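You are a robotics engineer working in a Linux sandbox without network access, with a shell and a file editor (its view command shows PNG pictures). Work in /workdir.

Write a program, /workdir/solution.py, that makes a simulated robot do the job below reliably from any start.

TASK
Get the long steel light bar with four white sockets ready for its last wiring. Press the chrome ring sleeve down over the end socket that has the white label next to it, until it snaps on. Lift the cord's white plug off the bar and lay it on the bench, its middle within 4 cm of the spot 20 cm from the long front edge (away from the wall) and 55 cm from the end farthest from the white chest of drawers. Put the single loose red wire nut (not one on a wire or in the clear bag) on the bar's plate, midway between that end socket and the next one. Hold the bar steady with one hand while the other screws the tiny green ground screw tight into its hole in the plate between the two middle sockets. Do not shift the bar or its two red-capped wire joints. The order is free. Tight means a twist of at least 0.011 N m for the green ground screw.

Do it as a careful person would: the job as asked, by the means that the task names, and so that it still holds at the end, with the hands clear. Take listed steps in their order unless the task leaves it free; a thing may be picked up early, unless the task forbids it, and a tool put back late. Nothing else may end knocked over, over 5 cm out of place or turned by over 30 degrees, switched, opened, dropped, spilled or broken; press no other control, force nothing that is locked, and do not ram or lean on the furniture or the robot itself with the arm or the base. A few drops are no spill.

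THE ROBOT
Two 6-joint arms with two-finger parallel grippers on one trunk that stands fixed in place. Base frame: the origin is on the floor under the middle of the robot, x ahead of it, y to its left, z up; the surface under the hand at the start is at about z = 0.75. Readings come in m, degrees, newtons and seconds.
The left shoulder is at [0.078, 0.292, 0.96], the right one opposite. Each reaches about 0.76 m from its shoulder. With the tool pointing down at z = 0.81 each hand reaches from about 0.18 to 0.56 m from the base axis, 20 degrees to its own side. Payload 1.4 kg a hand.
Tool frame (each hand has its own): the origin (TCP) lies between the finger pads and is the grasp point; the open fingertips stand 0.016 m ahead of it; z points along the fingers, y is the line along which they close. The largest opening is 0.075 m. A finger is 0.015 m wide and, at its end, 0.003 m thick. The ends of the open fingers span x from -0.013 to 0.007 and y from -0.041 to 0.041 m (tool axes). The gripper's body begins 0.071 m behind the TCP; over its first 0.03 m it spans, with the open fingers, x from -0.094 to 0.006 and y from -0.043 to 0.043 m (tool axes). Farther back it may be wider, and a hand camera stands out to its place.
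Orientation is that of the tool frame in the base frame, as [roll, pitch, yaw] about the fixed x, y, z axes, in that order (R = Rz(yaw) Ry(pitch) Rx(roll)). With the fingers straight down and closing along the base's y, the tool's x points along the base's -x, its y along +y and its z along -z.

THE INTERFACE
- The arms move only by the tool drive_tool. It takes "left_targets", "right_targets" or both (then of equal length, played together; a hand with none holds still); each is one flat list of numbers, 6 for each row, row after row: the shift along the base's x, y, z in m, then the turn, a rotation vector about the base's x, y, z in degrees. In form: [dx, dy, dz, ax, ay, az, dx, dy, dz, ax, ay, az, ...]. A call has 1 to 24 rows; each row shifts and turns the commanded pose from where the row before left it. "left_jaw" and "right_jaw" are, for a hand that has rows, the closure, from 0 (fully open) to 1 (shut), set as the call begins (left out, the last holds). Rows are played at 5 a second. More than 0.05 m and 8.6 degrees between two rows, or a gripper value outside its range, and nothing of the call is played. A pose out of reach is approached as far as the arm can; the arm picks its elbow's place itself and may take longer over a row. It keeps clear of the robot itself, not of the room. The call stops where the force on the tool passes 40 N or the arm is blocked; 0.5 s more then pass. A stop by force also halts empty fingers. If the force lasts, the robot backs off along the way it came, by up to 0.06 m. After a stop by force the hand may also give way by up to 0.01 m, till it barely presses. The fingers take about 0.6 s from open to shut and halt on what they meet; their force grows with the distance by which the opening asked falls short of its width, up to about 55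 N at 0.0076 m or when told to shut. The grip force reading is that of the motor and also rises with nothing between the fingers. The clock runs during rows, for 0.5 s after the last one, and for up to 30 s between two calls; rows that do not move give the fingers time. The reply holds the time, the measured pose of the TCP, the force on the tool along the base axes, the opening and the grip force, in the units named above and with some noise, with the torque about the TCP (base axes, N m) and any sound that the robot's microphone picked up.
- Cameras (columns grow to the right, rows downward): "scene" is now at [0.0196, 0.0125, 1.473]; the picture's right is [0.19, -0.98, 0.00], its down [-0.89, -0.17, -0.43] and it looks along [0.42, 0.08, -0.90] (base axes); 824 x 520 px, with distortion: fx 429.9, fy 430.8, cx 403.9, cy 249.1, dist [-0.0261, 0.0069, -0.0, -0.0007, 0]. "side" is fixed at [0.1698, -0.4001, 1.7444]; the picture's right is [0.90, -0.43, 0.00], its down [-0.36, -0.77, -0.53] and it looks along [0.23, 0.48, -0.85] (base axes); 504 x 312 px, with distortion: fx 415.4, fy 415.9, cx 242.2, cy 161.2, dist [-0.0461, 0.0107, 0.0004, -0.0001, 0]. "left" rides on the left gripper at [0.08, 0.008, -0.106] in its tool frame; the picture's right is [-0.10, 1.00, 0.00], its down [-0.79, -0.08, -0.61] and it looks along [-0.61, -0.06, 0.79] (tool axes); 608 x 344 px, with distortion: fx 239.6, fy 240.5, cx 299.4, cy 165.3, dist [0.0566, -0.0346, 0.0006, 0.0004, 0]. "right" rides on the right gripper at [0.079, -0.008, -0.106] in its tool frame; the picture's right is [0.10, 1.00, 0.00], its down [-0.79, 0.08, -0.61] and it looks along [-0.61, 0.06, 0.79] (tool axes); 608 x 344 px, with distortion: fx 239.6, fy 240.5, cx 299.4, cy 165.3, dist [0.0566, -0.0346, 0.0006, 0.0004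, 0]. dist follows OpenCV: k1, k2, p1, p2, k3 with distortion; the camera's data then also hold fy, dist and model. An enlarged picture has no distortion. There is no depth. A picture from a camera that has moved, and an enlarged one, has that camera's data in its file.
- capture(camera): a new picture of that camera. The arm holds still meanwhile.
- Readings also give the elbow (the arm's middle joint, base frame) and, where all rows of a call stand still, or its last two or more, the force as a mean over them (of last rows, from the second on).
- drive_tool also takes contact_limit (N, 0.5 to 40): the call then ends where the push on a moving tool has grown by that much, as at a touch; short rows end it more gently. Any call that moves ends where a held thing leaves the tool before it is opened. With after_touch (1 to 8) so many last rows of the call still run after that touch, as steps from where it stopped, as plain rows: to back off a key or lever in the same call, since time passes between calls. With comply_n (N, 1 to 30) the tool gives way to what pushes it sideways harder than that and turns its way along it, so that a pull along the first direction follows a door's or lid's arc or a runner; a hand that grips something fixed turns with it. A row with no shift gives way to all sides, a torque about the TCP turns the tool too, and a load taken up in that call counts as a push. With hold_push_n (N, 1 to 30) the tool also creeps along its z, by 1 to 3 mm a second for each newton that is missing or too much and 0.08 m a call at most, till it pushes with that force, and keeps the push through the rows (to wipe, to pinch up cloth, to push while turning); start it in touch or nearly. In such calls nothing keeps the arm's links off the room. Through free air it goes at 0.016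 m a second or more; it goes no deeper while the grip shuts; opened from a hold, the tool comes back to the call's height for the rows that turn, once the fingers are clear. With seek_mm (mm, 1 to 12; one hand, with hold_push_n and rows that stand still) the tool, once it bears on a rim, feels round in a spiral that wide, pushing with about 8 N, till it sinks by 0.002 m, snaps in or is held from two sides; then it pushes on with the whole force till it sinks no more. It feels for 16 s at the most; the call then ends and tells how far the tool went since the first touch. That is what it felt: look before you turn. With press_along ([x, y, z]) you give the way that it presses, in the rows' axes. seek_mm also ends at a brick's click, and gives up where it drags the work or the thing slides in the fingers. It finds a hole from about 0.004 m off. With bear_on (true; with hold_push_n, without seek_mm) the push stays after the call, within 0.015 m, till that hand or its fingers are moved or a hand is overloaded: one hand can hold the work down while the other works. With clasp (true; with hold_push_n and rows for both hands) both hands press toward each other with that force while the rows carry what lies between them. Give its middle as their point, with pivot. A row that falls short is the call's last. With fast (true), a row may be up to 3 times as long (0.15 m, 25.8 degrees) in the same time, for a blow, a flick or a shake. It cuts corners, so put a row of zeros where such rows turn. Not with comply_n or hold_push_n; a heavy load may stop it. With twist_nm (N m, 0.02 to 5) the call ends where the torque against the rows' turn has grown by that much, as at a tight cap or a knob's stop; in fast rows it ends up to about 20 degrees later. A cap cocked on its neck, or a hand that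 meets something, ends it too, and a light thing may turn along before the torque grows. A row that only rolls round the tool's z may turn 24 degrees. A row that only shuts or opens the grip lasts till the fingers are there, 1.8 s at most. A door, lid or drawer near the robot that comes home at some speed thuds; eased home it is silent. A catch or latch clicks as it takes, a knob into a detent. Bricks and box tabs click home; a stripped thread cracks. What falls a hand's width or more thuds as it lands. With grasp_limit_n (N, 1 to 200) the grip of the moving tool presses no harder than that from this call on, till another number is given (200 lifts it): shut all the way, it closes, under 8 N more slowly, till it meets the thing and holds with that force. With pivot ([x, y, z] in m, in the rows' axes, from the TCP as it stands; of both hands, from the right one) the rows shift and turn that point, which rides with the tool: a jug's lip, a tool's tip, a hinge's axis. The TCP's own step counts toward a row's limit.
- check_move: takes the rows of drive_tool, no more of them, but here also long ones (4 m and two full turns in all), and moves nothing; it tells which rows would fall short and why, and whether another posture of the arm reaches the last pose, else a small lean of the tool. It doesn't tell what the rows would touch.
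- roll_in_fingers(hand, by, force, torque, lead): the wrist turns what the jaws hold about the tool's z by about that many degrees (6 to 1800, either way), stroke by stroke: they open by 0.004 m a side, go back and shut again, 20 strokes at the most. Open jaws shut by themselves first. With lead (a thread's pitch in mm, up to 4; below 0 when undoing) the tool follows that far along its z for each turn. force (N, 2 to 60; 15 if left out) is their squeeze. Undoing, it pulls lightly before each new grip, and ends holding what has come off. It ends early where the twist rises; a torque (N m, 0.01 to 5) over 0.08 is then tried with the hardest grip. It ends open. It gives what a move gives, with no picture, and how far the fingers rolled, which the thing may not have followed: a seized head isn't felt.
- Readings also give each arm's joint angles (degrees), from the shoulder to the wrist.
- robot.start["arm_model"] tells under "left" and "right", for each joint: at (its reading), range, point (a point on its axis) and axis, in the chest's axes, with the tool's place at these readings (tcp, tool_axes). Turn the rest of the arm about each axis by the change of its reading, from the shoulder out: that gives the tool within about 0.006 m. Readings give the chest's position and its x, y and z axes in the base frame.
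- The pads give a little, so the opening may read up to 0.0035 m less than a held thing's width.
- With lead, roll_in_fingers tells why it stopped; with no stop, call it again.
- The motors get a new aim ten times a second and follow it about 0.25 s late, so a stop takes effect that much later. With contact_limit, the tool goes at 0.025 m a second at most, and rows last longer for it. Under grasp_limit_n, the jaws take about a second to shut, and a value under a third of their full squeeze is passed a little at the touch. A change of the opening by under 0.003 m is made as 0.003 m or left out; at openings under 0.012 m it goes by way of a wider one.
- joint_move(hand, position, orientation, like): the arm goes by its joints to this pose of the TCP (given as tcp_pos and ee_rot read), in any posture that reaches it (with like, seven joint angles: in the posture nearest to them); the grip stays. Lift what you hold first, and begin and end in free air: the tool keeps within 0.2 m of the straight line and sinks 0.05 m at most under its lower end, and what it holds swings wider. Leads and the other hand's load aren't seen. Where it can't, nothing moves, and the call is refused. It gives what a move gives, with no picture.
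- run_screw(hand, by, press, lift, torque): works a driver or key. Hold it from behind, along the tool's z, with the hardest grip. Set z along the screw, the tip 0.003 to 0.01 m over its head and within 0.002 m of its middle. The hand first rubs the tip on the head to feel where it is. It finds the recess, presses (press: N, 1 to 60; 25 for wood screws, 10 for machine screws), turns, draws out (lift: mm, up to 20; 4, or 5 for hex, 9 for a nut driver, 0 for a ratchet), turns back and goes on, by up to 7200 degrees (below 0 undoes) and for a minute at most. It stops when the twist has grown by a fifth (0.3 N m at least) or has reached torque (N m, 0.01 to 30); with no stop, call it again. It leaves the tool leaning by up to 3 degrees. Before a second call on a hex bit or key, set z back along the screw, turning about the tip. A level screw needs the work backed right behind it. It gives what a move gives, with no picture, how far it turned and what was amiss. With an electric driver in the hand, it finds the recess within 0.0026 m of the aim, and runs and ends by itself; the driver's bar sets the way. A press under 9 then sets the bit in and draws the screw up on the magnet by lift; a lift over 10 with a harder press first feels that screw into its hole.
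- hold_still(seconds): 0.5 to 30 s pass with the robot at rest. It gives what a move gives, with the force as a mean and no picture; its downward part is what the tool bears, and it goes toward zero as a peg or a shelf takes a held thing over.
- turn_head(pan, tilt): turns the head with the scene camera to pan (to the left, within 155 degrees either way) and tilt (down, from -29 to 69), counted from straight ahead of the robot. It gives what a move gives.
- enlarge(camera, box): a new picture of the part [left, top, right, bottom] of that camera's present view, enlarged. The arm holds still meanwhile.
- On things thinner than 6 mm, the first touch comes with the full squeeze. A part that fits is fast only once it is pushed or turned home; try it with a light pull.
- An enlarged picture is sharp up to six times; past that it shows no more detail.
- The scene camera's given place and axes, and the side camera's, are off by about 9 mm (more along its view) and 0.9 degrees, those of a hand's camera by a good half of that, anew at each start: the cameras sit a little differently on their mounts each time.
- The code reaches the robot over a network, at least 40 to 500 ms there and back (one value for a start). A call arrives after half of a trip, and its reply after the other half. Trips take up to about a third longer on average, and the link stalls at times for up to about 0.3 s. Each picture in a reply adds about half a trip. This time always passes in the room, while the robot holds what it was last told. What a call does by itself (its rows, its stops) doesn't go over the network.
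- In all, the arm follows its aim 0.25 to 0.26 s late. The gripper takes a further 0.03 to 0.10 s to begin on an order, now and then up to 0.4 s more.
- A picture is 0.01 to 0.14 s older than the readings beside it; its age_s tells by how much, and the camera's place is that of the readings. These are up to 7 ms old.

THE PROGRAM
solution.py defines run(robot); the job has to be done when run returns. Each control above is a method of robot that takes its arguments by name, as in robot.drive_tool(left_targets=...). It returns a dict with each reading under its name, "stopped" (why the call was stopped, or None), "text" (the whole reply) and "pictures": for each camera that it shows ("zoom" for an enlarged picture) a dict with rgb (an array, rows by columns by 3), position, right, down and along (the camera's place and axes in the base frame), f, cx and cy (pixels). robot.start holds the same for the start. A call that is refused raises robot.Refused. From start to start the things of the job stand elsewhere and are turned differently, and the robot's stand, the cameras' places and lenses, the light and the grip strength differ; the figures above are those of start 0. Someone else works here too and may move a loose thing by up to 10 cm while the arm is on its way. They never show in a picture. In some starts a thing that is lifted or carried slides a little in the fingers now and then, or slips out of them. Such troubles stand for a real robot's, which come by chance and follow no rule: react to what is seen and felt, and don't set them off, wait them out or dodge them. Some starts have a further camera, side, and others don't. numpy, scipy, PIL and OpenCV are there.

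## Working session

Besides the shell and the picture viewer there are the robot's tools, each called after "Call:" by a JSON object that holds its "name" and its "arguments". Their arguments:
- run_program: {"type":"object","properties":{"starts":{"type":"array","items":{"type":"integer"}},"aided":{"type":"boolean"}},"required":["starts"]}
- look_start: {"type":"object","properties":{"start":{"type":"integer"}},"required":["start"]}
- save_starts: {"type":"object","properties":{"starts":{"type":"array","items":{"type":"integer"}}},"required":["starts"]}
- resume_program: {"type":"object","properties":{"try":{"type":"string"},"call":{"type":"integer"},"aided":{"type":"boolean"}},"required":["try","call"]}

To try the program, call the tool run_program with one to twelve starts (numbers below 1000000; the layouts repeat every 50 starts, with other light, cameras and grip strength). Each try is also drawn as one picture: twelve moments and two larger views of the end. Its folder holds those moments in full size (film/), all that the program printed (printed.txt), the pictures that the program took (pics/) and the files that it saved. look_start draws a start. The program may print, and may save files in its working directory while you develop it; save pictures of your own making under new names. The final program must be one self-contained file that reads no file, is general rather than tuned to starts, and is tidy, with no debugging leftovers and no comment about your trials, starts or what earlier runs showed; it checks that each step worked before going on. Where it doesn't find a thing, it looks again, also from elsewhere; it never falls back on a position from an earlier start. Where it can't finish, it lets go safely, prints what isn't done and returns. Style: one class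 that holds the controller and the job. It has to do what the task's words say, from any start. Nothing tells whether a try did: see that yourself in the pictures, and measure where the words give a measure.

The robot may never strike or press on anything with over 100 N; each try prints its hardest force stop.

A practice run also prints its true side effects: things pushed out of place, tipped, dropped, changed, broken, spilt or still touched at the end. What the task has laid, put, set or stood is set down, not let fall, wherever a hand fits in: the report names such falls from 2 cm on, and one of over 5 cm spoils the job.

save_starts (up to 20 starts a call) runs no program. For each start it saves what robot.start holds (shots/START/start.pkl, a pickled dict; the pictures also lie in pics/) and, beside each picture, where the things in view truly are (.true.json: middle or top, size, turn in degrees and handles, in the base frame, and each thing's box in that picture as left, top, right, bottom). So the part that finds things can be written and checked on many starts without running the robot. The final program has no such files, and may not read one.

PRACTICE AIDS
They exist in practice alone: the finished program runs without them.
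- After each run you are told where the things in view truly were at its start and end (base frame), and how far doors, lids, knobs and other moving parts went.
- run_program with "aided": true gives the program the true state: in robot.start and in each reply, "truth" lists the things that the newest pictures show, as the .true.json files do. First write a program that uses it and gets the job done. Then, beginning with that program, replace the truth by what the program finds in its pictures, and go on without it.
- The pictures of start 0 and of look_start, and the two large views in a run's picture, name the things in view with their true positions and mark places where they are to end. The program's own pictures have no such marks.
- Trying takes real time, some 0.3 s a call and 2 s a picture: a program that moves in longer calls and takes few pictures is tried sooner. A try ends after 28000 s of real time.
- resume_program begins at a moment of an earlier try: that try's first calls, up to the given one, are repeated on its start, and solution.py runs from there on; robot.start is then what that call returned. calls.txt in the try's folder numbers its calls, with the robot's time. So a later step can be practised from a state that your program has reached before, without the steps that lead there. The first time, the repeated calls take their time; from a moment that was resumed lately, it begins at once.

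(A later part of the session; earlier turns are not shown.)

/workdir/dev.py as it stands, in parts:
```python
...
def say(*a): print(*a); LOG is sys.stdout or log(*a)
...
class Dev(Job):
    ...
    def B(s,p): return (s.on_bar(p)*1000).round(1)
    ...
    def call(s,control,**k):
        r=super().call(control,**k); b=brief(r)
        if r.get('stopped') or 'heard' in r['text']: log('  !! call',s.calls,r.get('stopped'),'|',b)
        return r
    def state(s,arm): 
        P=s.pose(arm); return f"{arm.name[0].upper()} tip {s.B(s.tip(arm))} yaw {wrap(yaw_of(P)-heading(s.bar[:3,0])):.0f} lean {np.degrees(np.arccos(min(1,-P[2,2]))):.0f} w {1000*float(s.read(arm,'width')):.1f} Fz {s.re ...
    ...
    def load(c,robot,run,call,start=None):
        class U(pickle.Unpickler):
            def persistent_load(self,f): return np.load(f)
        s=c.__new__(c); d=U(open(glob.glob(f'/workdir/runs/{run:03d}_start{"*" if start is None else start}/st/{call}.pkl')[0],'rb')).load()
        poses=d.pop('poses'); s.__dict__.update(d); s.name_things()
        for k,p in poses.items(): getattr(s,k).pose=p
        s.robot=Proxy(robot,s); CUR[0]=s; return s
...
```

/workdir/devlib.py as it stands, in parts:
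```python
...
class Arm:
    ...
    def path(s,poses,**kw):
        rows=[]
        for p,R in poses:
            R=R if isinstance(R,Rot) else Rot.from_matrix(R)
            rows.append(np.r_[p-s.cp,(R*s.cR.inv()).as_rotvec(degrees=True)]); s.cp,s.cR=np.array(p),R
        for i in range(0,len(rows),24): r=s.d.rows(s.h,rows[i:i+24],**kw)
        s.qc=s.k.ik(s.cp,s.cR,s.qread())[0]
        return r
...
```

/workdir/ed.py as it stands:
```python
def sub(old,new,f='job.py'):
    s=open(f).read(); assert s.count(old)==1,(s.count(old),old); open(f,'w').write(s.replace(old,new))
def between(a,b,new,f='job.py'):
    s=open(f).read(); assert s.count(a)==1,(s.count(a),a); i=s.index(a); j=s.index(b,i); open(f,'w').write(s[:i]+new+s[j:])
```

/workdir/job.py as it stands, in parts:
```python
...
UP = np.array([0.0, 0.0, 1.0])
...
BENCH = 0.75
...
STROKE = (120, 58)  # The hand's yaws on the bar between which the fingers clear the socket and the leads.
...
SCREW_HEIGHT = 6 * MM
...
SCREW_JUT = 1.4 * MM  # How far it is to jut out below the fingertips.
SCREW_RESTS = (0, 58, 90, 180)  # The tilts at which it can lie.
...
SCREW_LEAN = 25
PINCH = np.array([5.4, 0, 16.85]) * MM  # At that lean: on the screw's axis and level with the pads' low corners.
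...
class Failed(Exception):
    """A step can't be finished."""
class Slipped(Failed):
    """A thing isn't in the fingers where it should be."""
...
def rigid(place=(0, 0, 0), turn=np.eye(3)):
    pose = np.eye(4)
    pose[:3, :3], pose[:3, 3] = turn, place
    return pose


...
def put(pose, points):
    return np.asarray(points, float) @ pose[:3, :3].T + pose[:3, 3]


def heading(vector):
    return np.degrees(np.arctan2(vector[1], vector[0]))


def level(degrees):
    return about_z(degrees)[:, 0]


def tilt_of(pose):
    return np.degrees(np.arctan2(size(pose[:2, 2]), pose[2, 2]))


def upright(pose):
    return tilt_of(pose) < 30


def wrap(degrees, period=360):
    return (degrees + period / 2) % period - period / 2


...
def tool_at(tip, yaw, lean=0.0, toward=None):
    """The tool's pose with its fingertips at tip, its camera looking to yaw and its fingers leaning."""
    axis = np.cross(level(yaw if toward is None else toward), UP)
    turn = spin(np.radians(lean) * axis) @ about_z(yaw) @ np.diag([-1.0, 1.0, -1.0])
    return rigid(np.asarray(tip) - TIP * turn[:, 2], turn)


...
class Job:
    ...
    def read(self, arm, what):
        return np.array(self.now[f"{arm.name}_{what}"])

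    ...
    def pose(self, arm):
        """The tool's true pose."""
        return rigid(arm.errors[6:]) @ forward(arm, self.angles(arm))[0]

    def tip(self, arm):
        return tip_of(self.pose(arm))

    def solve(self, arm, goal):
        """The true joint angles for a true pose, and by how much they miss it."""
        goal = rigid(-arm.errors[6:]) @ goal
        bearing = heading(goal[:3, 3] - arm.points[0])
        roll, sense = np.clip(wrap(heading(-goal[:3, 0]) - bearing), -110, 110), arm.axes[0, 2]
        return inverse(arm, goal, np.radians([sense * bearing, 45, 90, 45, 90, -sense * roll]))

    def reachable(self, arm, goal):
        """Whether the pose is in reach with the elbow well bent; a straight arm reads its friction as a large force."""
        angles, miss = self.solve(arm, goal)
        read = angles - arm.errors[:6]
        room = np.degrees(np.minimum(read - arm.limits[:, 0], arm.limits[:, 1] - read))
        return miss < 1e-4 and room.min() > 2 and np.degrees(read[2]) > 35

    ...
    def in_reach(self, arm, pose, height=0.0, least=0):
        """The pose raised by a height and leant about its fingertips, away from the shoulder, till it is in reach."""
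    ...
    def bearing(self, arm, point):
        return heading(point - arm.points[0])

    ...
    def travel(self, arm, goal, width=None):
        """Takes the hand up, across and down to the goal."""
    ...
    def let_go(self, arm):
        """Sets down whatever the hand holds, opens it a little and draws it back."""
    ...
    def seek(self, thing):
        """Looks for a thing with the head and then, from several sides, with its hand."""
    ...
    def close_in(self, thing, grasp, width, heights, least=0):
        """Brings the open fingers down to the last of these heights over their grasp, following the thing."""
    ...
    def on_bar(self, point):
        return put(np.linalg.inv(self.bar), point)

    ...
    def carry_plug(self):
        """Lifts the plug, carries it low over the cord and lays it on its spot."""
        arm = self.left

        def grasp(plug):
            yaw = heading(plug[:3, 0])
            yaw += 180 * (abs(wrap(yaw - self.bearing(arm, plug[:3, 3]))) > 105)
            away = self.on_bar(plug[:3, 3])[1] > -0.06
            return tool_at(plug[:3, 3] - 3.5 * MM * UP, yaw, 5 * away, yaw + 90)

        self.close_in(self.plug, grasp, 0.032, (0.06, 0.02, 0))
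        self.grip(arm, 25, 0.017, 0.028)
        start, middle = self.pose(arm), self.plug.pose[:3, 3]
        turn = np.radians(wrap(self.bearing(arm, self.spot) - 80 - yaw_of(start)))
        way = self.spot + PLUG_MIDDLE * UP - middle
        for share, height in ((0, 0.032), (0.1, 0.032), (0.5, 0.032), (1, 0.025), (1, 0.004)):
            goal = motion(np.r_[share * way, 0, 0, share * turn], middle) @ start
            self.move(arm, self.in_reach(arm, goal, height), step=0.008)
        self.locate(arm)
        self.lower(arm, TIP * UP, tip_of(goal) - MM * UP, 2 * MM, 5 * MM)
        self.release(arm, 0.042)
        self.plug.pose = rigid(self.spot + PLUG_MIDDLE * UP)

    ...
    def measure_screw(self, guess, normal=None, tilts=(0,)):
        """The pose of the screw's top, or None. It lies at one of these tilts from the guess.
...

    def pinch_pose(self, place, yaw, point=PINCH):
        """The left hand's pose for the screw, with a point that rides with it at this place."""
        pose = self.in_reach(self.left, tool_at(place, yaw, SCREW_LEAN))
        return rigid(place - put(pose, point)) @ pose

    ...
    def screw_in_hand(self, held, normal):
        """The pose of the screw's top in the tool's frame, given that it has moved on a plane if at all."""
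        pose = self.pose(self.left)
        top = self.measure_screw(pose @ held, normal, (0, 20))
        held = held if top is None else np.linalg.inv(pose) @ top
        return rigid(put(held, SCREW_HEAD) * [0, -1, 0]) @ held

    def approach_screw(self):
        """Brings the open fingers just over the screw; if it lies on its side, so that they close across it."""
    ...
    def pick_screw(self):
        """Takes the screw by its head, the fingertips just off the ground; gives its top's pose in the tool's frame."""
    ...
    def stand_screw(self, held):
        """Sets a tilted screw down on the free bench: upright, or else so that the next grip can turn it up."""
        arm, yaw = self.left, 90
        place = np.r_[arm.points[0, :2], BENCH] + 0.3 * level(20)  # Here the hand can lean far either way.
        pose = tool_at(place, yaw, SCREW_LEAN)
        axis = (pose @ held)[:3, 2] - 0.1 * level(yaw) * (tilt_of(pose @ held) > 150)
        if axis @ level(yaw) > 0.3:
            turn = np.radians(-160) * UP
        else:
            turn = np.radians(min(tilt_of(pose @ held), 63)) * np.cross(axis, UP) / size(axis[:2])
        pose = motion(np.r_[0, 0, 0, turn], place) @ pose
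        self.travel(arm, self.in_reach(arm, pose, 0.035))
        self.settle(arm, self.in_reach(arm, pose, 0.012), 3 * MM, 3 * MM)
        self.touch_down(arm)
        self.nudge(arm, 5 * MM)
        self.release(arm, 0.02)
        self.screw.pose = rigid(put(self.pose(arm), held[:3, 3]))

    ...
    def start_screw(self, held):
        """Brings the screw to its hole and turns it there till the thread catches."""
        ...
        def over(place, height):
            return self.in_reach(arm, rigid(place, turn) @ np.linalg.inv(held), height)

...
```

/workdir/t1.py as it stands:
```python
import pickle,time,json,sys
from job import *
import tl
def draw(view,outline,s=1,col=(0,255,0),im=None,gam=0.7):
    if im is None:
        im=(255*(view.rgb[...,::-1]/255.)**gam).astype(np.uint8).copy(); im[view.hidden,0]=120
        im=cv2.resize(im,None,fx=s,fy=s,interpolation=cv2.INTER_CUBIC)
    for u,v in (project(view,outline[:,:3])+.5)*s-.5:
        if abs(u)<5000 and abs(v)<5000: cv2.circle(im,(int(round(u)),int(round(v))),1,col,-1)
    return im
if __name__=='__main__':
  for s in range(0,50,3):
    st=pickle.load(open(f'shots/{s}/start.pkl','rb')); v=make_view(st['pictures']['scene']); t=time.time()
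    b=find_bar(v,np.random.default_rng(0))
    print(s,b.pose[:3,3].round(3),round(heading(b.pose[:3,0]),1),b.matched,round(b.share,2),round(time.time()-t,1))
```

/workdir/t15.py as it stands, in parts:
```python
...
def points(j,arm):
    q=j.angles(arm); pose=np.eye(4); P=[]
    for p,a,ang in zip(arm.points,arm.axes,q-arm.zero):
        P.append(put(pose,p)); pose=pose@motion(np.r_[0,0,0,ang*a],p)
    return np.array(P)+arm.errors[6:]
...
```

```bash
cd /workdir; cat > solution.py <<'EOF'
import sys; sys.path.insert(0,'/workdir')
from dev import *
def run(robot):
    s=Dev.load(robot,59,210,2341); arm=s.left
    T=lambda k: say(k,s.now['time_s'],s.state(arm)[6:],s.read(arm,'grasp_force'),s.T('green ground screw'))
    T('start')
    for k in range(12):
        r=s.call('hold_still',seconds=6); T(k)
        if s.read(arm,'width')<0.003: break
EOF
```

```text
(no output)
```

Call:
{"name": "resume_program", "arguments": {"try": "059_start2341", "call": 210, "aided": true}}

```text
start 2341: the program ran to its end; ended at 505 s after 12 calls; force stops 0; side effects: light bar is still touched; ground screw is still touched; picture: runs/060_start2341/film.png
truly, at the start (base frame, m): fourth lampholder middle [0.529, -0.147, 0.767], turned to 0.0 degrees (shut -2.0, open 2.0); extension cord plug middle [0.506, -0.038, 0.76], turned -121.0 degrees; bench top top [0.46, -0.11, 0.75], turned -90.0 degrees; spare wire nut middle [0.354, -0.136, 0.762], turned 30.0 degrees; light bar last gap top [0.514, -0.076, 0.752], turned -84.0 degrees; vanity light bar middle [0.507, 0.069, 0.76], turned -84.0 degrees; wire nut middle [0.428, 0.068, 0.757], turned -127.0 degrees; wire nut middle [0.418, 0.044, 0.757], turned -152.0 degrees; second lampholder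 middle [0.499, 0.142, 0.767], turned to 0.0 degrees (shut -2.0, open 2.0); first lampholder middle [0.485, 0.286, 0.767], turned to 0.0 degrees (shut -2.0, open 2.0); white lead middle [0.494, 0.016, 0.78]; black lead middle [0.501, 0.012, 0.784]; live cord tail middle [0.447, 0.001, 0.753]; neutral cord tail middle [0.431, -0.015, 0.753]; third lampholder middle [0.514, -0.003, 0.767], turned to 0.0 degrees (shut -2.0, open 2.0); split cord end middle [0.438, -0.062, 0.752], turned -90.0 degrees
truly, at the end (base frame, m): fourth lampholder middle [0.528, -0.147, 0.767], turned to -0.0 degrees (shut -2.0, open 2.0); extension cord plug middle [0.308, 0.197, 0.758], turned 152.0 degrees; bench top top [0.46, -0.11, 0.75], turned -90.0 degrees; spare wire nut middle [0.354, -0.136, 0.762], turned 30.0 degrees; light bar last gap top [0.513, -0.076, 0.752], turned -84.0 degrees; vanity light bar middle [0.506, 0.069, 0.76], turned -84.0 degrees; second lampholder middle [0.499, 0.142, 0.767], turned to -0.0 degrees (shut -2.0, open 2.0); wire nut middle [0.426, 0.069, 0.757], turned -127.0 degrees; split cord end middle [0.438, -0.062, 0.752], turned -89.0 degrees; white lead middle [0.493, 0.016, 0.78]; black lead middle [0.499, 0.012, 0.783]; wire nut middle [0.417, 0.044, 0.757], turned -151.0 degrees; third lampholder middle [0.514, -0.003, 0.767], turned to -0.0 degrees (shut -2.0, open 2.0); live cord tail middle [0.446, 0.001, 0.752]; extension cord middle [0.416, -0.023, 0.754]; neutral cord tail middle [0.43, -0.015, 0.753]
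truly, parts that move: fourth lampholder turns from -2 (shut) to 2 (open) degrees: 0 at the start, 0 to 0 on the way, -0 at the end; second lampholder turns from -2 (shut) to 2 (open) degrees: 0 at the start, 0 to 0 on the way, -0 at the end; first lampholder turns from -2 (shut) to 2 (open) degrees: 0 at the start, 0 to 0 on the way, -0 at the end; third lampholder turns from -2 (shut) to 2 (open) degrees: 0 at the start, 0 to 0 on the way, -0 at the end; reset button slides from 0 (shut) to 3 (open) mm: -0 at the start, -0 to -0 on the way, -0 at the end; desk lamp swivel turns from -60 (shut) to 60 (open) degrees: 0 at the start, 0 to 0 on the way, 0 at the end; test button slides from 0 (shut) to 3 (open) mm: -0 at the start, -0 to -0 on the way, -0 at the end; desk lamp arm turns from 0 (shut) to 40 (open) degrees: -0 at the start, -0 to -0 on the way, -0 at the end
start 423.3 [-25.   -8.5  13.3] yaw 120 lean 25 w 7.0 Fz 0.7 40.1 ([-24, -10, 12], -38.0, 0)
0 430.1 [-25.1  -9.   13.1] yaw 120 lean 25 w 7.0 Fz 0.7 40.3 ([-24, -10, 12], -38.0, 0)
1 436.9 [-25.1  -9.1  12.7] yaw 120 lean 25 w 6.7 Fz 1.7 39.2 ([-24, -10, 12], -38.0, 0)
2 443.8 [-25.2  -9.3  12.3] yaw 120 lean 25 w 6.5 Fz 0.5 37.0 ([-24, -10, 12], -38.0, 0)
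3 450.6 [-25.4  -9.7  11.8] yaw 120 lean 25 w 6.5 Fz 0.4 37.8 ([-24, -10, 12], -38.0, 0)
4 457.4 [-25.5  -9.8  11.5] yaw 120 lean 25 w 6.5 Fz 0.9 37.7 ([-24, -10, 12], -38.0, 0)
5 464.2 [-25.5 -10.   11.4] yaw 120 lean 25 w 6.5 Fz 0.5 37.8 ([-24, -10, 12], -38.0, 0)
6 471.0 [-25.5 -10.3  11.1] yaw 120 lean 25 w 6.5 Fz 0.9 37.3 ([-24, -10, 12], -38.0, 0)
7 477.8 [-25.6 -10.3  10.9] yaw 120 lean 25 w 6.5 Fz 0.9 37.3 ([-24, -10, 12], -38.0, 0)
8 484.6 [-25.8 -10.6  10.6] yaw 120 lean 25 w 6.5 Fz 1.1 37.5 ([-24, -10, 12], -38.0, 0)
9 491.4 [-25.8 -10.7  10.4] yaw 120 lean 25 w 6.5 Fz 0.4 37.5 ([-24, -10, 12], -38.0, 0)
10 498.1 [-25.8 -10.8  10.2] yaw 120 lean 25 w 6.5 Fz 0.7 37.2 ([-24, -10, 12], -38.0, 0)
11 505.0 [-25.7 -10.7   9.9] yaw 120 lean 25 w 6.5 Fz 0.1 38.2 ([-24, -10, 12], -38.0, 0)
```

```bash
cd /workdir; for s in 45 533 229; do echo $s; grep "< screw_in_hand\|< pick_screw" runs/049_start$s/log.txt | head -3 | cut -c1-170;  grep "< measure_screw" runs/049_start$s/log.txt | grep -v "yaw 1[12][0-9] lean 2. w 1" | grep "w [67]\." | head -3 | sed 's/.*top/top/'; done; grep -h "< pick_screw" runs/049*/log.txt runs/05[0-29]*/log.txt runs/04[5-8]*/log.txt | grep -o "yaw [0-9]* lean [0-9]* w [0-9.]*" | sort | uniq -c
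```

```text
45
< screw_in_hand @182-183  L tip [-146.7   81.3    7.2] yaw 81 lean 24 w 7.5 Fz 1.1  held [ 3.2  0.  13.5] pitch -24
< pick_screw @102-183  L tip [-146.7   81.3    7.2] yaw 81 lean 24 w 7.5 Fz 1.1 ([-142, 78, 4], -89.0, 0) held [ 3.2  0.  13.5] pitch -24
< screw_in_hand @192-193  L tip [-26.4  -9.   22. ] yaw 120 lean 25 w 7.5 Fz -1.8  held [ 3.2  0.  13.5] pitch -24
top [-147.4   77.4    8.1] in tool [ 3.2  0.1 13.5] truth ([-142, 78, 4], -89.0, 0)
top [-24.5 -12.5  22.9] in tool [ 3.2  0.1 13.5] truth ([-24, -12, 20], -49.0, 1)
top [-25.5 -15.6   8.5] in tool [ 2.9  0.4 12.1] truth ([-24, -12, 3], -47.0, 1)
533
< screw_in_hand @257-258  L tip [-143.    81.3    6.1] yaw 76 lean 25 w 7.3 Fz 0.3  held [ 2.6  0.  13.4] pitch -25
< pick_screw @127-258  L tip [-143.    81.3    6.1] yaw 76 lean 25 w 7.3 Fz 0.3 ([-143, 78, 3], -88.0, 0) held [ 2.6  0.  13.4] pitch -25
< screw_in_hand @268-269  L tip [-25.9 -10.4  22.8] yaw 120 lean 25 w 7.3 Fz -0.9  held [ 2.6 -0.  13.4] pitch -25
top [-143.9   77.9    7.4] in tool [ 2.6  0.  13.4] truth ([-143, 78, 3], -88.0, 0)
top [-24.1 -13.4  24.1] in tool [ 2.6 -0.  13.4] truth ([-24, -12, 21], -44.0, 0)
top [-26.5 -14.    8. ] in tool [ 3.1  0.1 12.7] truth ([-22, -18, 3], -27.0, 4)
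229
< screw_in_hand @168-169  L tip [-145.5   81.1    5.2] yaw 73 lean 25 w 7.2 Fz -0.3  held [ 2.6 -0.  13.2] pitch -25
< pick_screw @100-169  L tip [-145.5   81.1    5.2] yaw 73 lean 25 w 7.2 Fz -0.3 ([-144, 77, 3], -85.0, 0) held [ 2.6 -0.  13.2] pitch -25
< screw_in_hand @178-179  L tip [-27.1 -11.9  21.5] yaw 120 lean 25 w 6.8 Fz -0.4  held [ 3.7  0.  15.5] pitch -25
top [-146.5   77.7    6.6] in tool [ 2.6 -0.1 13.2] truth ([-144, 77, 3], -85.0, 0)
top [-25.8 -15.2  20.4] in tool [ 3.7  0.5 15.5] truth ([-26, -15, 20], -22.0, 22)
< measure_screw @341-342 None L tip [-19.6   7.2  33.8] yaw 120 lean 30 w 6.8 Fz 1.0 
      1 yaw 59 lean 25 w 6.3
      1 yaw 59 lean 25 w 6.6
      2 yaw 60 lean 25 w 7.0
      1 yaw 63 lean 25 w 6.9
      1 yaw 63 lean 26 w 7.3
      1 yaw 65 lean 25 w 7.3
      1 yaw 65 lean 26 w 7.3
      2 yaw 68 lean 25 w 6.6
      1 yaw 68 lean 25 w 7.1
      1 yaw 68 lean 25 w 7.3
      1 yaw 69 lean 24 w 6.4
      1 yaw 69 lean 25 w 6.4
      1 yaw 69 lean 25 w 6.5
      1 yaw 70 lean 25 w 6.5
      1 yaw 73 lean 25 w 7.2
      1 yaw 74 lean 24 w 7.3
      1 yaw 74 lean 25 w 6.4
      1 yaw 74 lean 25 w 7.0
      2 yaw 74 lean 25 w 7.1
      1 yaw 74 lean 25 w 7.3
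      1 yaw 75 lean 24 w 7.4
      1 yaw 75 lean 25 w 7.1
      3 yaw 75 lean 25 w 7.2
      1 yaw 75 lean 25 w 7.3
      1 yaw 75 lean 26 w 7.2
      1 yaw 75 lean 26 w 7.3
      3 yaw 76 lean 25 w 7.1
      2 yaw 76 lean 25 w 7.2
      1 yaw 76 lean 25 w 7.3
      1 yaw 77 lean 25 w 7.2
      1 yaw 77 lean 26 w 7.3
      1 yaw 79 lean 25 w 7.4
      5 yaw 79 lean 26 w 6.4
      1 yaw 79 lean 26 w 7.4
      1 yaw 80 lean 25 w 6.4
      5 yaw 80 lean 25 w 7.3
      1 yaw 80 lean 26 w 7.3
      1 yaw 81 lean 24 w 7.3
      1 yaw 81 lean 24 w 7.5
      2 yaw 81 lean 26 w 7.4
      1 yaw 81 lean 26 w 7.5
      1 yaw 81 lean 26 w 7.6
      1 yaw 82 lean 25 w 7.4
      1 yaw 82 lean 26 w 7.4
```

```bash
cd /workdir; python3 - <<'EOF'
from ed import *
f='job.py'
between('    def approach_screw(self):','    def pick_screw(self):','''    def approach_screw(self):
        """Brings the open fingers just over the screw, to close on two flats of its head or across it if it lies."""
        def grasp(screw):
            return self.pinch_pose(screw[:3, 3] - (SCREW_HEIGHT - SCREW_JUT) * UP, yaw)

        self.seek(self.screw)
        yaw = self.bearing(self.left, self.screw.pose[:3, 3])
        if abs(self.on_bar(self.screw.pose[:3, 3])[1]) < 0.065:
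            yaw = heading(self.bar[:3, 0]) + np.mean(STROKE)
        self.close_in(self.screw, grasp, 0.016, (0.04, 0.02))
        top = self.measure_screw(self.screw.pose, tilts=SCREW_RESTS)
        if top is None:
            raise Slipped("the screw can't be made out")
        if 30 < tilt_of(top) < 150:
            across = heading(-top[:3, 2])
            yaw = across + 180 * (abs(wrap(across - yaw)) > 100)
        else:
            yaw += wrap(heading(top[:3, 0]) - yaw, 60)
        self.close_in(self.screw, grasp, 0.016, (0.04, 0.02, 0.009))
        if not upright(top):
            self.screw.pose[:3, :3] = top[:3, :3]

''') if False else None
import inspect,ed; print(inspect.getsource(ed))
EOF
cat > t33.py <<'EOF'
from dev import *
import glob
class R: start={}; Refused=Exception
for run,st in ((59,1428),(59,1530),(59,2037),(49,45),(49,46)):
    try: s=Dev.load(R,run,150,st)
    except Exception as e: print(st,e); continue
    p=put(s.bar,[-.143,.078,.0014]); out=[]
    for y in (44,54,64,75,90,114):
        for h in (0,0.04):
            P=s.in_reach(s.left,s.pinch_pose(p,y+heading(s.bar[:3,0])),h); lens=s.B(put(P,s.left.mount[:3,3]))
            if h==0: out.append(f"{y}: lean {np.degrees(np.arccos(-P[2,2])):.0f} lens z {lens[2]:.0f}")
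    print(st,s.bar[:2,3]*1000,round(s.bearing(s.left,p)+84.2),out)
EOF
python3 t33.py
```

```text
def sub(old,new,f='job.py'):
    s=open(f).read(); assert s.count(old)==1,(s.count(old),old); open(f,'w').write(s.replace(old,new))
def between(a,b,new,f='job.py'):
    s=open(f).read(); assert s.count(a)==1,(s.count(a),a); i=s.index(a); j=s.index(b,i); open(f,'w').write(s[:i]+new+s[j:])

1428 [502.3  64.5] 75 ['44: lean 25 lens z 82', '54: lean 25 lens z 82', '64: lean 25 lens z 82', '75: lean 25 lens z 82', '90: lean 25 lens z 82', '114: lean 25 lens z 82']
1530 [510.  115.5] 80 ['44: lean 25 lens z 78', '54: lean 25 lens z 78', '64: lean 25 lens z 78', '75: lean 25 lens z 78', '90: lean 25 lens z 78', '114: lean 25 lens z 78']
2037 [517.8   9.4] 69 ['44: lean 25 lens z 84', '54: lean 25 lens z 84', '64: lean 25 lens z 84', '75: lean 25 lens z 84', '90: lean 25 lens z 84', '114: lean 25 lens z 84']
45 [558.9 117.4] 81 ['44: lean 25 lens z 74', '54: lean 25 lens z 74', '64: lean 25 lens z 74', '75: lean 25 lens z 74', '90: lean 25 lens z 74', '114: lean 25 lens z 74']
46 list index out of range
```

```bash
cd /workdir; python3 - <<'EOF'
from ed import *
between('    def approach_screw(self):','    def pick_screw(self):','''    def approach_screw(self):
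        """Brings the open fingers just over the screw, to close on two flats of its head or across it if it lies."""
        def grasp(screw):
            return self.pinch_pose(screw[:3, 3] - (SCREW_HEIGHT - SCREW_JUT) * UP, yaw)

        self.seek(self.screw)
        yaw = self.bearing(self.left, self.screw.pose[:3, 3])
        if abs(self.on_bar(self.screw.pose[:3, 3])[1]) < 0.06:
            yaw = heading(self.bar[:3, 0]) + np.mean(STROKE)
        self.close_in(self.screw, grasp, 0.016, (0.04, 0.02))
        top = self.measure_screw(self.screw.pose, tilts=SCREW_RESTS)
        if top is None:
            raise Slipped("the screw can't be made out")
        if 30 < tilt_of(top) < 150:
            across = heading(-top[:3, 2])
            yaw = across + 180 * (abs(wrap(across - yaw)) > 100)
        else:
            yaw += wrap(heading(top[:3, 0]) - yaw, 60)
        self.close_in(self.screw, grasp, 0.016, (0.04, 0.02, 0.009))
        if not upright(top):
            self.screw.pose[:3, :3] = top[:3, :3]

''')
EOF
cat > solution.py <<'EOF'
import sys; sys.path.insert(0,'/workdir')
from dev import *
def run(robot):
    s=Dev.load(robot,59,223,2341); arm=s.left
    T=lambda k: say(k,s.calls,s.state(arm)[6:],s.T('green ground screw'))
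    for k in range(6):
        try:
            s.approach_screw(); T(f'seen tilt {tilt_of(s.screw.pose):.0f}')
            held=s.pick_screw(); T(f'picked {held[:3,3]*1000}')
            if tilt_of(s.screw.pose)>30: s.stand_screw(held); T('stood')
            else:
                s.start_screw(held); T('started'); break
        except Failed as e: T(repr(e)); s.let_go(arm)
EOF
```

```text
(no output)
```

Call:
{"name": "resume_program", "arguments": {"try": "059_start2341", "call": 223, "aided": true}}

```text
start 2341: the program ran to its end; ended at 1112 s after 354 calls; force stops 0; side effects: ground screw tipped; light bar was pushed out of place; lead black was pushed out of place; picture: runs/061_start2341/film.png
truly, at the start (base frame, m): fourth lampholder middle [0.529, -0.147, 0.767], turned to 0.0 degrees (shut -2.0, open 2.0); extension cord plug middle [0.506, -0.038, 0.76], turned -121.0 degrees; bench top top [0.46, -0.11, 0.75], turned -90.0 degrees; spare wire nut middle [0.354, -0.136, 0.762], turned 30.0 degrees; light bar last gap top [0.514, -0.076, 0.752], turned -84.0 degrees; vanity light bar middle [0.507, 0.069, 0.76], turned -84.0 degrees; wire nut middle [0.428, 0.068, 0.757], turned -127.0 degrees; wire nut middle [0.418, 0.044, 0.757], turned -152.0 degrees; second lampholder middle [0.499, 0.142, 0.767], turned to 0.0 degrees (shut -2.0, open 2.0); first lampholder middle [0.485, 0.286, 0.767], turned to 0.0 degrees (shut -2.0, open 2.0); white lead middle [0.494, 0.016, 0.78]; black lead middle [0.501, 0.012, 0.784]; live cord tail middle [0.447, 0.001, 0.753]; neutral cord tail middle [0.431, -0.015, 0.753]; third lampholder middle [0.514, -0.003, 0.767], turned to 0.0 degrees (shut -2.0, open 2.0); split cord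 end middle [0.438, -0.062, 0.752], turned -90.0 degrees
truly, at the end (base frame, m): fourth lampholder middle [0.482, 0.065, 0.772], turned to 0.0 degrees (shut -2.0, open 2.0); extension cord plug middle [0.289, 0.221, 0.758], turned -150.0 degrees; bench top top [0.46, -0.11, 0.75], turned -90.0 degrees; spare wire nut middle [0.354, -0.136, 0.762], turned 30.0 degrees; light bar last gap top [0.442, 0.127, 0.756], turned -63.0 degrees; vanity light bar middle [0.385, 0.26, 0.763], turned -63.0 degrees; third lampholder middle [0.417, 0.195, 0.771], turned to 0.0 degrees (shut -2.0, open 2.0); black lead middle [0.416, 0.239, 0.782]; white lead middle [0.396, 0.238, 0.785]; split cord end middle [0.344, 0.192, 0.761], turned -78.0 degrees; extension cord middle [0.353, 0.127, 0.755]; mounting crossbar middle [0.625, -0.141, 0.751], turned -111.0 degrees; live cord tail middle [0.356, 0.254, 0.768]; chrome socket sleeve middle [0.57, -0.25, 0.761], turned -90.0 degrees; neutral cord tail middle [0.331, 0.236, 0.764]; white wire splice middle [0.337, 0.286, 0.763], turned 175.0 degrees
truly, parts that move: fourth lampholder turns from -2 (shut) to 2 (open) degrees: 0 at the start, 0 to 0 on the way, 0 at the end; second lampholder turns from -2 (shut) to 2 (open) degrees: 0 at the start, 0 to 0 on the way, 0 at the end; first lampholder turns from -2 (shut) to 2 (open) degrees: 0 at the start, 0 to 0 on the way, -0 at the end; third lampholder turns from -2 (shut) to 2 (open) degrees: 0 at the start, 0 to 0 on the way, 0 at the end
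seen tilt 179 262 [  6.8 -37.9  13.1] yaw 107 lean 24 w 15.9 Fz -0.6 ([8, -42, 5], -149.0, 180)
picked [ 3.5  0.1 18. ] 310 [  7.7 -39.1   6.3] yaw 108 lean 25 w 6.5 Fz 2.2 ([8, -41, 6], -155.0, 178)
Failed("the left hand can't reach [0.3 0.4 0.8]") 310 [  7.7 -39.1   6.3] yaw 108 lean 25 w 6.5 Fz 2.2 ([8, -41, 6], -155.0, 178)
seen tilt 180 351 [  9.1 -36.2  12.6] yaw 89 lean 26 w 16.5 Fz 0.6 ([8, -42, 5], -155.0, 180)
Slipped("the screw isn't between the fingers") 375 [  9.1 -37.6   6.8] yaw 91 lean 29 w 16.5 Fz 8.5 ([8, -42, 5], -155.0, 180)
seen tilt 179 417 [  6.8 -37.7  14.9] yaw 115 lean 25 w 16.5 Fz 0.0 ([8, -42, 5], -155.0, 180)
picked [ 6.7 -0.1 16.5] 529 [ 19.8 -36.5   6.7] yaw 115 lean 25 w 7.3 Fz -0.4 ([24, -41, 6], 179.0, 173)
Failed("the left hand can't reach [0.3 0.4 0.8]") 538 [-354.6 -135.1   35.6] yaw -175 lean 57 w 7.3 Fz 0.3 ([-346, -132, 38], -112.0, 117)
Failed("the ground screw isn't to be seen") 554 [-101.9  -64.6  109.1] yaw 65 lean 7 w 75.1 Fz 0.4 ([-301, -116, 7], 99.0, 179)
Failed("the ground screw isn't to be seen") 565 [-102.4  -67.9  108.1] yaw 65 lean 6 w 75.1 Fz 0.3 ([-301, -116, 7], 99.0, 179)
Failed("the ground screw isn't to be seen") 576 [-102.3  -67.9  110.5] yaw 65 lean 6 w 75.1 Fz -0.4 ([-301, -116, 7], 99.0, 179)
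```

```bash
cd /workdir; python3 - <<'EOF'
from ed import *
between('''        arm, yaw = self.left, 90
        place = np.r_[arm.points''','''        self.travel(arm, self.in_reach(arm, pose, 0.035))''','''        arm = self.left
        place = np.r_[arm.points[0, :2], BENCH] + 0.3 * level(20)  # Here the hand can lean far either way.
        _, away, up = (tool_at(place, 90, SCREW_LEAN) @ held)[:3, 2]
        tilt = wrap(heading([up, -away]) - 30) + 30
        pose = tool_at(place, 90, SCREW_LEAN - min(tilt, 63)) if tilt > -17 else tool_at(place, -70, SCREW_LEAN)
''')
sub('''        yaw = self.bearing(self.left, self.screw.pose[:3, 3])
        if abs(self.on_bar(self.screw.pose[:3, 3])[1]) < 0.06:
            yaw = heading(self.bar[:3, 0]) + np.mean(STROKE)
''','''        along, across, _ = self.on_bar(self.screw.pose[:3, 3])
        if 0.012 < along < 0.075 and -0.1 < across < 0.02:
            raise Failed("the screw lies under the leads")
        yaw = self.bearing(self.left, self.screw.pose[:3, 3])
        if abs(across) < 0.06:
            yaw = heading(self.bar[:3, 0]) + np.mean(STROKE)
''')
sub('''            across = heading(-top[:3, 2])
            yaw = across + 180 * (abs(wrap(across - yaw)) > 100)
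''','''            shank = heading(-top[:3, 2])
            yaw = shank + 180 * (abs(wrap(shank - yaw)) > 100)
''')
EOF
cat > t33.py <<'EOF'
from dev import *
import glob
class R: start={}; Refused=Exception
for run,st in ((59,1428),(59,1530),(59,2037),(59,2341),(49,45),(49,229)):
    s=Dev.load(R,run,150,st); arm=s.left; out=[]
    place = np.r_[arm.points[0, :2], BENCH] + 0.3 * level(20)
    for yaw,lean in ((90,-38),(90,-30),(90,42),(-70,25)):
        for h in (0,0.035,0.115):
            P=tool_at(place+h*UP,yaw,lean); out.append(int(s.reachable(arm,P)))
        out.append(np.degrees(s.solve(arm,tool_at(place+.035*UP,yaw,lean))[0]).round().astype(int).tolist())
    print(st,out)
print(np.degrees(arm.limits.T))
EOF
python3 t33.py
```

```text
1428 [1, 1, 1, [-42, 48, 98, 61, 63, 41], 1, 1, 1, [-40, 42, 104, 55, 68, 46], 1, 1, 1, [-2, 18, 134, 26, 132, 87], 1, 1, 1, [-28, 20, 126, 38, 65, -98]]
1530 [1, 1, 1, [-43, 50, 96, 63, 63, 40], 1, 1, 1, [-41, 43, 102, 56, 68, 45], 1, 1, 1, [-4, 19, 134, 24, 132, 85], 1, 1, 1, [-29, 21, 124, 39, 65, -100]]
2037 [1, 1, 1, [-44, 49, 97, 63, 64, 39], 1, 1, 1, [-42, 42, 103, 55, 68, 43], 1, 1, 1, [-5, 17, 137, 22, 132, 83], 1, 1, 1, [-30, 20, 126, 39, 65, -101]]
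2341 [1, 1, 1, [-41, 50, 93, 64, 62, 42], 1, 1, 1, [-39, 44, 99, 57, 67, 47], 1, 1, 1, [-3, 20, 130, 27, 132, 86], 1, 1, 1, [-27, 22, 121, 40, 65, -97]]
45 [1, 1, 1, [-41, 51, 93, 63, 62, 42], 1, 1, 1, [-39, 44, 99, 56, 67, 47], 1, 1, 1, [-3, 21, 130, 26, 132, 85], 1, 1, 1, [-27, 23, 122, 39, 65, -98]]
229 [1, 1, 1, [-42, 51, 92, 65, 63, 41], 1, 1, 1, [-40, 44, 98, 58, 68, 46], 1, 1, 1, [-5, 20, 131, 25, 132, 84], 1, 1, 1, [-28, 23, 121, 40, 65, -99]]
[[-148.  -88.    2.  -88.    2. -118.]
 [ 173.  118.  175.   88.  178.  118.]]
```

```bash
cd /workdir; cat > solution.py <<'EOF'
import sys; sys.path.insert(0,'/workdir')
from dev import *
def run(robot):
    s=Dev.load(robot,61,309,2341); arm=s.left
    T=lambda k: say(k,s.calls,s.state(arm)[6:],s.T('green ground screw'))
    held=s.screw_in_hand(np.linalg.inv(s.pose(arm)) @ s.screw.pose, UP); s.stand_screw(held); T('stood')
    for k in range(8):
        try:
            s.approach_screw(); T(f'seen tilt {tilt_of(s.screw.pose):.0f}')
            held=s.pick_screw(); T(f'picked {held[:3,3]*1000}')
            if tilt_of(s.screw.pose)>30: s.stand_screw(held); T('stood')
            else:
                s.start_screw(held); T('started'); break
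        except Failed as e: T(repr(e)); s.let_go(arm)
EOF
```

```text
(no output)
```

Call:
{"name": "resume_program", "arguments": {"try": "061_start2341", "call": 309, "aided": true}}

```text
start 2341: the program ran to its end; ended at 1824 s after 604 calls; force stops 0; side effects: ground screw tipped; light bar is still touched; picture: runs/062_start2341/film.png
truly, at the start (base frame, m): fourth lampholder middle [0.529, -0.147, 0.767], turned to 0.0 degrees (shut -2.0, open 2.0); extension cord plug middle [0.506, -0.038, 0.76], turned -121.0 degrees; bench top top [0.46, -0.11, 0.75], turned -90.0 degrees; spare wire nut middle [0.354, -0.136, 0.762], turned 30.0 degrees; light bar last gap top [0.514, -0.076, 0.752], turned -84.0 degrees; vanity light bar middle [0.507, 0.069, 0.76], turned -84.0 degrees; wire nut middle [0.428, 0.068, 0.757], turned -127.0 degrees; wire nut middle [0.418, 0.044, 0.757], turned -152.0 degrees; second lampholder middle [0.499, 0.142, 0.767], turned to 0.0 degrees (shut -2.0, open 2.0); first lampholder middle [0.485, 0.286, 0.767], turned to 0.0 degrees (shut -2.0, open 2.0); white lead middle [0.494, 0.016, 0.78]; black lead middle [0.501, 0.012, 0.784]; live cord tail middle [0.447, 0.001, 0.753]; neutral cord tail middle [0.431, -0.015, 0.753]; third lampholder middle [0.514, -0.003, 0.767], turned to 0.0 degrees (shut -2.0, open 2.0); split cord end middle [0.438, -0.062, 0.752], turned -90.0 degrees
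truly, at the end (base frame, m): fourth lampholder middle [0.528, -0.148, 0.767], turned to 0.0 degrees (shut -2.0, open 2.0); extension cord plug middle [0.308, 0.197, 0.758], turned 151.0 degrees; bench top top [0.46, -0.11, 0.75], turned -90.0 degrees; spare wire nut middle [0.354, -0.136, 0.762], turned 30.0 degrees; light bar last gap top [0.513, -0.076, 0.752], turned -84.0 degrees; vanity light bar middle [0.507, 0.069, 0.76], turned -84.0 degrees; green ground screw middle [0.338, 0.399, 0.753], turned 74.0 degrees; split cord end middle [0.438, -0.063, 0.752], turned -90.0 degrees; extension cord middle [0.416, -0.024, 0.754]; neutral cord tail middle [0.431, -0.015, 0.753]; live cord tail middle [0.446, 0.0, 0.752]; third lampholder middle [0.514, -0.003, 0.767], turned to 0.0 degrees (shut -2.0, open 2.0); black lead middle [0.5, 0.012, 0.782]; white lead middle [0.493, 0.015, 0.78]; globe bulb middle [0.473, 0.451, 0.791], turned -92.0 degrees; mounting crossbar middle [0.625, -0.141, 0.751], turned -111.0 degrees
truly, parts that move: fourth lampholder turns from -2 (shut) to 2 (open) degrees: 0 at the start, 0 to 0 on the way, 0 at the end; second lampholder turns from -2 (shut) to 2 (open) degrees: 0 at the start, 0 to 0 on the way, -0 at the end; first lampholder turns from -2 (shut) to 2 (open) degrees: 0 at the start, 0 to 0 on the way, 0 at the end; third lampholder turns from -2 (shut) to 2 (open) degrees: 0 at the start, 0 to 0 on the way, 0 at the end
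.4 -143.8    5.8] yaw 175 lean 38 w 20.3 Fz 2.8 ([-338, -144, 3], -120.0, 180)
seen tilt 179 364 [-336.4 -147.    13.2] yaw 83 lean 26 w 16.5 Fz 0.9 ([-338, -144, 3], -120.0, 180)
picked [ 4.5 -0.1 17.3] 406 [-336.5 -146.8    4.8] yaw 83 lean 26 w 6.5 Fz 0.4 ([-338, -144, 3], -121.0, 180)
stood 422 [-351.6 -145.7   10.1] yaw 176 lean 39 w 20.5 Fz 0.2 ([-343, -142, 3], -61.0, 180)
seen tilt 179 456 [-342.8 -144.7   14.5] yaw 84 lean 26 w 16.5 Fz 2.0 ([-343, -142, 3], -61.0, 180)
picked [ 4.4 -0.  16.9] 467 [-340.7 -145.     6. ] yaw 84 lean 26 w 6.5 Fz 7.3 ([-340, -140, 3], -61.0, 178)
stood 485 [-350.  -145.9   11.1] yaw 175 lean 39 w 20.5 Fz 2.4 ([-341, -136, 3], 15.0, 180)
seen tilt 178 512 [-342.1 -136.3   14.7] yaw 99 lean 25 w 15.4 Fz 1.6 ([-341, -136, 3], 15.0, 180)
picked [ 5.1 -0.  16.9] 540 [-342.2 -139.2    6.8] yaw 99 lean 25 w 6.5 Fz 0.9 ([-342, -137, 4], 15.0, 180)
stood 556 [-350.4 -142.2   12.4] yaw 175 lean 39 w 20.5 Fz 3.1 ([-342, -134, 3], 103.0, 180)
seen tilt 176 589 [-345.  -135.4   14.8] yaw 129 lean 25 w 16.5 Fz 1.5 ([-342, -134, 3], 103.0, 180)
picked [ 3.3  0.  17.6] 620 [-342.2 -138.     6.3] yaw 129 lean 25 w 6.5 Fz 0.1 ([-342, -134, 4], 104.0, 180)
stood 636 [-349.2 -145.2   10.7] yaw 175 lean 39 w 20.5 Fz 1.4 ([-344, -140, 3], 140.0, 180)
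seen tilt 177 663 [-344.2 -139.9   14.9] yaw 104 lean 25 w 16.5 Fz 1.1 ([-344, -140, 3], 140.0, 180)
picked [ 4.1  0.  16.7] 675 [-344.4 -142.8    5.9] yaw 104 lean 25 w 6.5 Fz 8.0 ([-345, -140, 3], 136.0, 179)
stood 692 [-350.2 -143.6    9.8] yaw 175 lean 39 w 20.5 Fz 1.8 ([-347, -135, 3], -129.0, 180)
seen tilt 180 725 [-345.9 -137.7   15.4] yaw 74 lean 25 w 16.5 Fz 1.7 ([-347, -135, 3], -129.0, 180)
picked [ 5.2  0.  16.6] 737 [-344.3 -136.8    4.9] yaw 74 lean 26 w 6.5 Fz 8.6 ([-346, -135, 3], -130.0, 180)
stood 756 [-350.3 -144.5    9.1] yaw 176 lean 39 w 20.5 Fz 3.2 ([-341, -140, 3], -63.0, 180)
seen tilt 179 793 [-341.7 -141.6   13. ] yaw 82 lean 25 w 15.4 Fz 0.3 ([-341, -140, 3], -63.0, 180)
picked [ 5.4  0.  16.8] 825 [-342.1 -142.6    5.3] yaw 83 lean 25 w 6.5 Fz 0.4 ([-341, -140, 3], -62.0, 180)
stood 840 [-351.4 -144.6    8.3] yaw 175 lean 39 w 20.5 Fz 0.3 ([-341, -138, 3], 18.0, 180)
seen tilt 179 866 [-342.4 -138.1   15.8] yaw 102 lean 25 w 15.4 Fz 1.4 ([-341, -138, 3], 18.0, 180)
picked [ 4.6 -0.  16.5] 896 [-341.4 -140.4    5.2] yaw 102 lean 25 w 6.5 Fz -0.8 ([-342, -138, 3], 18.0, 179)
stood 913 [-348.9 -146.2    7.8] yaw 176 lean 39 w 20.3 Fz 2.5 ([-345, -135, 3], 74.0, 180)
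```

```bash
cd /workdir; python3 - <<'EOF'
from ed import *
sub("SCREW_LEAN - min(tilt, 63)","SCREW_LEAN - min(tilt, 74)")
EOF
cat > solution.py <<'EOF'
import sys; sys.path.insert(0,'/workdir')
from dev import *
def run(robot):
    s=Dev.load(robot,62,405,2341); arm=s.left
    T=lambda k: say(k,s.calls,s.state(arm)[6:],s.T('green ground screw'))
    held=s.screw_in_hand(np.linalg.inv(s.pose(arm)) @ s.screw.pose, UP); s.stand_screw(held); T('stood')
    for k in range(6):
        try:
            s.approach_screw()
            held=s.pick_screw(); T(f'picked {tilt_of(s.screw.pose):.0f} {held[:3,3]*1000}')
            if tilt_of(s.screw.pose)>30: s.stand_screw(held); T('stood')
            else:
                s.start_screw(held); T('started'); break
        except Failed as e: T(repr(e)); s.let_go(arm)
EOF
```

```text
(no output)
```

Call:
{"name": "resume_program", "arguments": {"try": "062_start2341", "call": 405, "aided": true}}

```text
start 2341: the program crashed; ended at 844 s after 19 calls; force stops 1, the hardest at 41 N; side effects: ground screw tipped; light bar is still touched; ground screw is still touched; picture: runs/063_start2341/film.png
truly, at the start (base frame, m): fourth lampholder middle [0.529, -0.147, 0.767], turned to 0.0 degrees (shut -2.0, open 2.0); extension cord plug middle [0.506, -0.038, 0.76], turned -121.0 degrees; bench top top [0.46, -0.11, 0.75], turned -90.0 degrees; spare wire nut middle [0.354, -0.136, 0.762], turned 30.0 degrees; light bar last gap top [0.514, -0.076, 0.752], turned -84.0 degrees; vanity light bar middle [0.507, 0.069, 0.76], turned -84.0 degrees; wire nut middle [0.428, 0.068, 0.757], turned -127.0 degrees; wire nut middle [0.418, 0.044, 0.757], turned -152.0 degrees; second lampholder middle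 [0.499, 0.142, 0.767], turned to 0.0 degrees (shut -2.0, open 2.0); first lampholder middle [0.485, 0.286, 0.767], turned to 0.0 degrees (shut -2.0, open 2.0); white lead middle [0.494, 0.016, 0.78]; black lead middle [0.501, 0.012, 0.784]; live cord tail middle [0.447, 0.001, 0.753]; neutral cord tail middle [0.431, -0.015, 0.753]; third lampholder middle [0.514, -0.003, 0.767], turned to 0.0 degrees (shut -2.0, open 2.0); split cord end middle [0.438, -0.062, 0.752], turned -90.0 degrees
truly, at the end (base frame, m): fourth lampholder middle [0.528, -0.147, 0.767], turned to 0.0 degrees (shut -2.0, open 2.0); extension cord plug middle [0.308, 0.197, 0.758], turned 151.0 degrees; bench top top [0.46, -0.11, 0.75], turned -90.0 degrees; spare wire nut middle [0.354, -0.136, 0.762], turned 30.0 degrees; light bar last gap top [0.513, -0.076, 0.752], turned -84.0 degrees; vanity light bar middle [0.507, 0.069, 0.76], turned -84.0 degrees; green ground screw middle [0.334, 0.402, 0.787], turned -7.0 degrees; split cord end middle [0.438, -0.063, 0.752], turned -90.0 degrees; extension cord middle [0.416, -0.024, 0.754]; neutral cord tail middle [0.431, -0.015, 0.753]; live cord tail middle [0.446, -0.001, 0.752]; third lampholder middle [0.514, -0.003, 0.767], turned to 0.0 degrees (shut -2.0, open 2.0); black lead middle [0.5, 0.012, 0.782]; white lead middle [0.493, 0.015, 0.78]; globe bulb middle [0.473, 0.451, 0.791], turned -92.0 degrees; mounting crossbar middle [0.625, -0.141, 0.751], turned -111.0 degrees
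truly, parts that move: fourth lampholder turns from -2 (shut) to 2 (open) degrees: 0 at the start, 0 to 0 on the way, 0 at the end; second lampholder turns from -2 (shut) to 2 (open) degrees: 0 at the start, 0 to 0 on the way, 0 at the end; first lampholder turns from -2 (shut) to 2 (open) degrees: 0 at the start, 0 to 0 on the way, 0 at the end; third lampholder turns from -2 (shut) to 2 (open) degrees: 0 at the start, 0 to 0 on the way, 0 at the end
Traceback (most recent call last):
  File "solution.py", line 6, in run
    held=s.screw_in_hand(np.linalg.inv(s.pose(arm)) @ s.screw.pose, UP); s.stand_screw(held); T('stood')
                                                                         ~~~~~~~~~~~~~^^^^^^
  File "/workdir/dev.py", line 106, in f
    try: r=getattr(Job,name)(s,*a,**k)
           ~~~~~~~~~~~~~~~~~^^^^^^^^^^
  File "/workdir/job.py", line 1282, in stand_screw
    self.settle(arm, self.in_reach(arm, pose, 0.012), 3 * MM, 3 * MM)
    ~~~~~~~~~~~^^^^^^^^^^^^^^^^^^^^^^^^^^^^^^^^^^^^^^^^^^^^^^^^^^^^^^
  File "/workdir/dev.py", line 106, in f
    try: r=getattr(Job,name)(s,*a,**k)
           ~~~~~~~~~~~~~~~~~^^^^^^^^^^
  File "/workdir/job.py", line 787, in settle
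    raise Failed(f"the {arm.name} hand is held up")
job.Failed: the left hand is held up
```

```bash
cd /workdir; python3 - <<'EOF'
from ed import *
sub("SCREW_LEAN - min(tilt, 74)","SCREW_LEAN - min(tilt, 63)")
sub('''    def pinch_pose(self, place, yaw, point=PINCH):''','''    def pinch_pose(self, place, yaw, point=PINCH, lean=SCREW_LEAN):''')
sub('''        pose = self.in_reach(self.left, tool_at(place, yaw, SCREW_LEAN))
''','''        pose = self.in_reach(self.left, tool_at(place, yaw, lean))
''')
sub('''(SCREW_HEIGHT - SCREW_JUT) * UP, yaw)''','''(SCREW_HEIGHT - SCREW_JUT) * UP, yaw, lean=lean)''')
sub('''        yaw = self.bearing(self.left, self.screw.pose[:3, 3])
        if abs(across)''','''        yaw, lean = self.bearing(self.left, self.screw.pose[:3, 3]), SCREW_LEAN
        if abs(across)''')
sub('''            yaw += wrap(heading(top[:3, 0]) - yaw, 60)
''','''            yaw += wrap(heading(top[:3, 0]) - yaw, 60)
        if tilt_of(top) > 150 and across < -0.1:
            lean += 13  # On its head, it must be turned farther before it tips over.
''')
EOF
cat > solution.py <<'EOF'
import sys; sys.path.insert(0,'/workdir')
from dev import *
def run(robot):
    s=Dev.load(robot,62,422,2341); arm=s.left
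    T=lambda k: say(k,s.calls,s.state(arm)[6:],s.T('green ground screw'))
    s.screw.pose=rigid(s.tip(arm)-0.01*UP)
    for k in range(6):
        try:
            s.approach_screw()
            held=s.pick_screw(); T(f'picked {tilt_of(s.screw.pose):.0f} {held[:3,3]*1000}')
            if tilt_of(s.screw.pose)>30: s.stand_screw(held); T('stood')
            else:
                s.start_screw(held); T('started'); break
        except Failed as e: T(repr(e)); s.let_go(arm)
EOF
```

```text
(no output)
```

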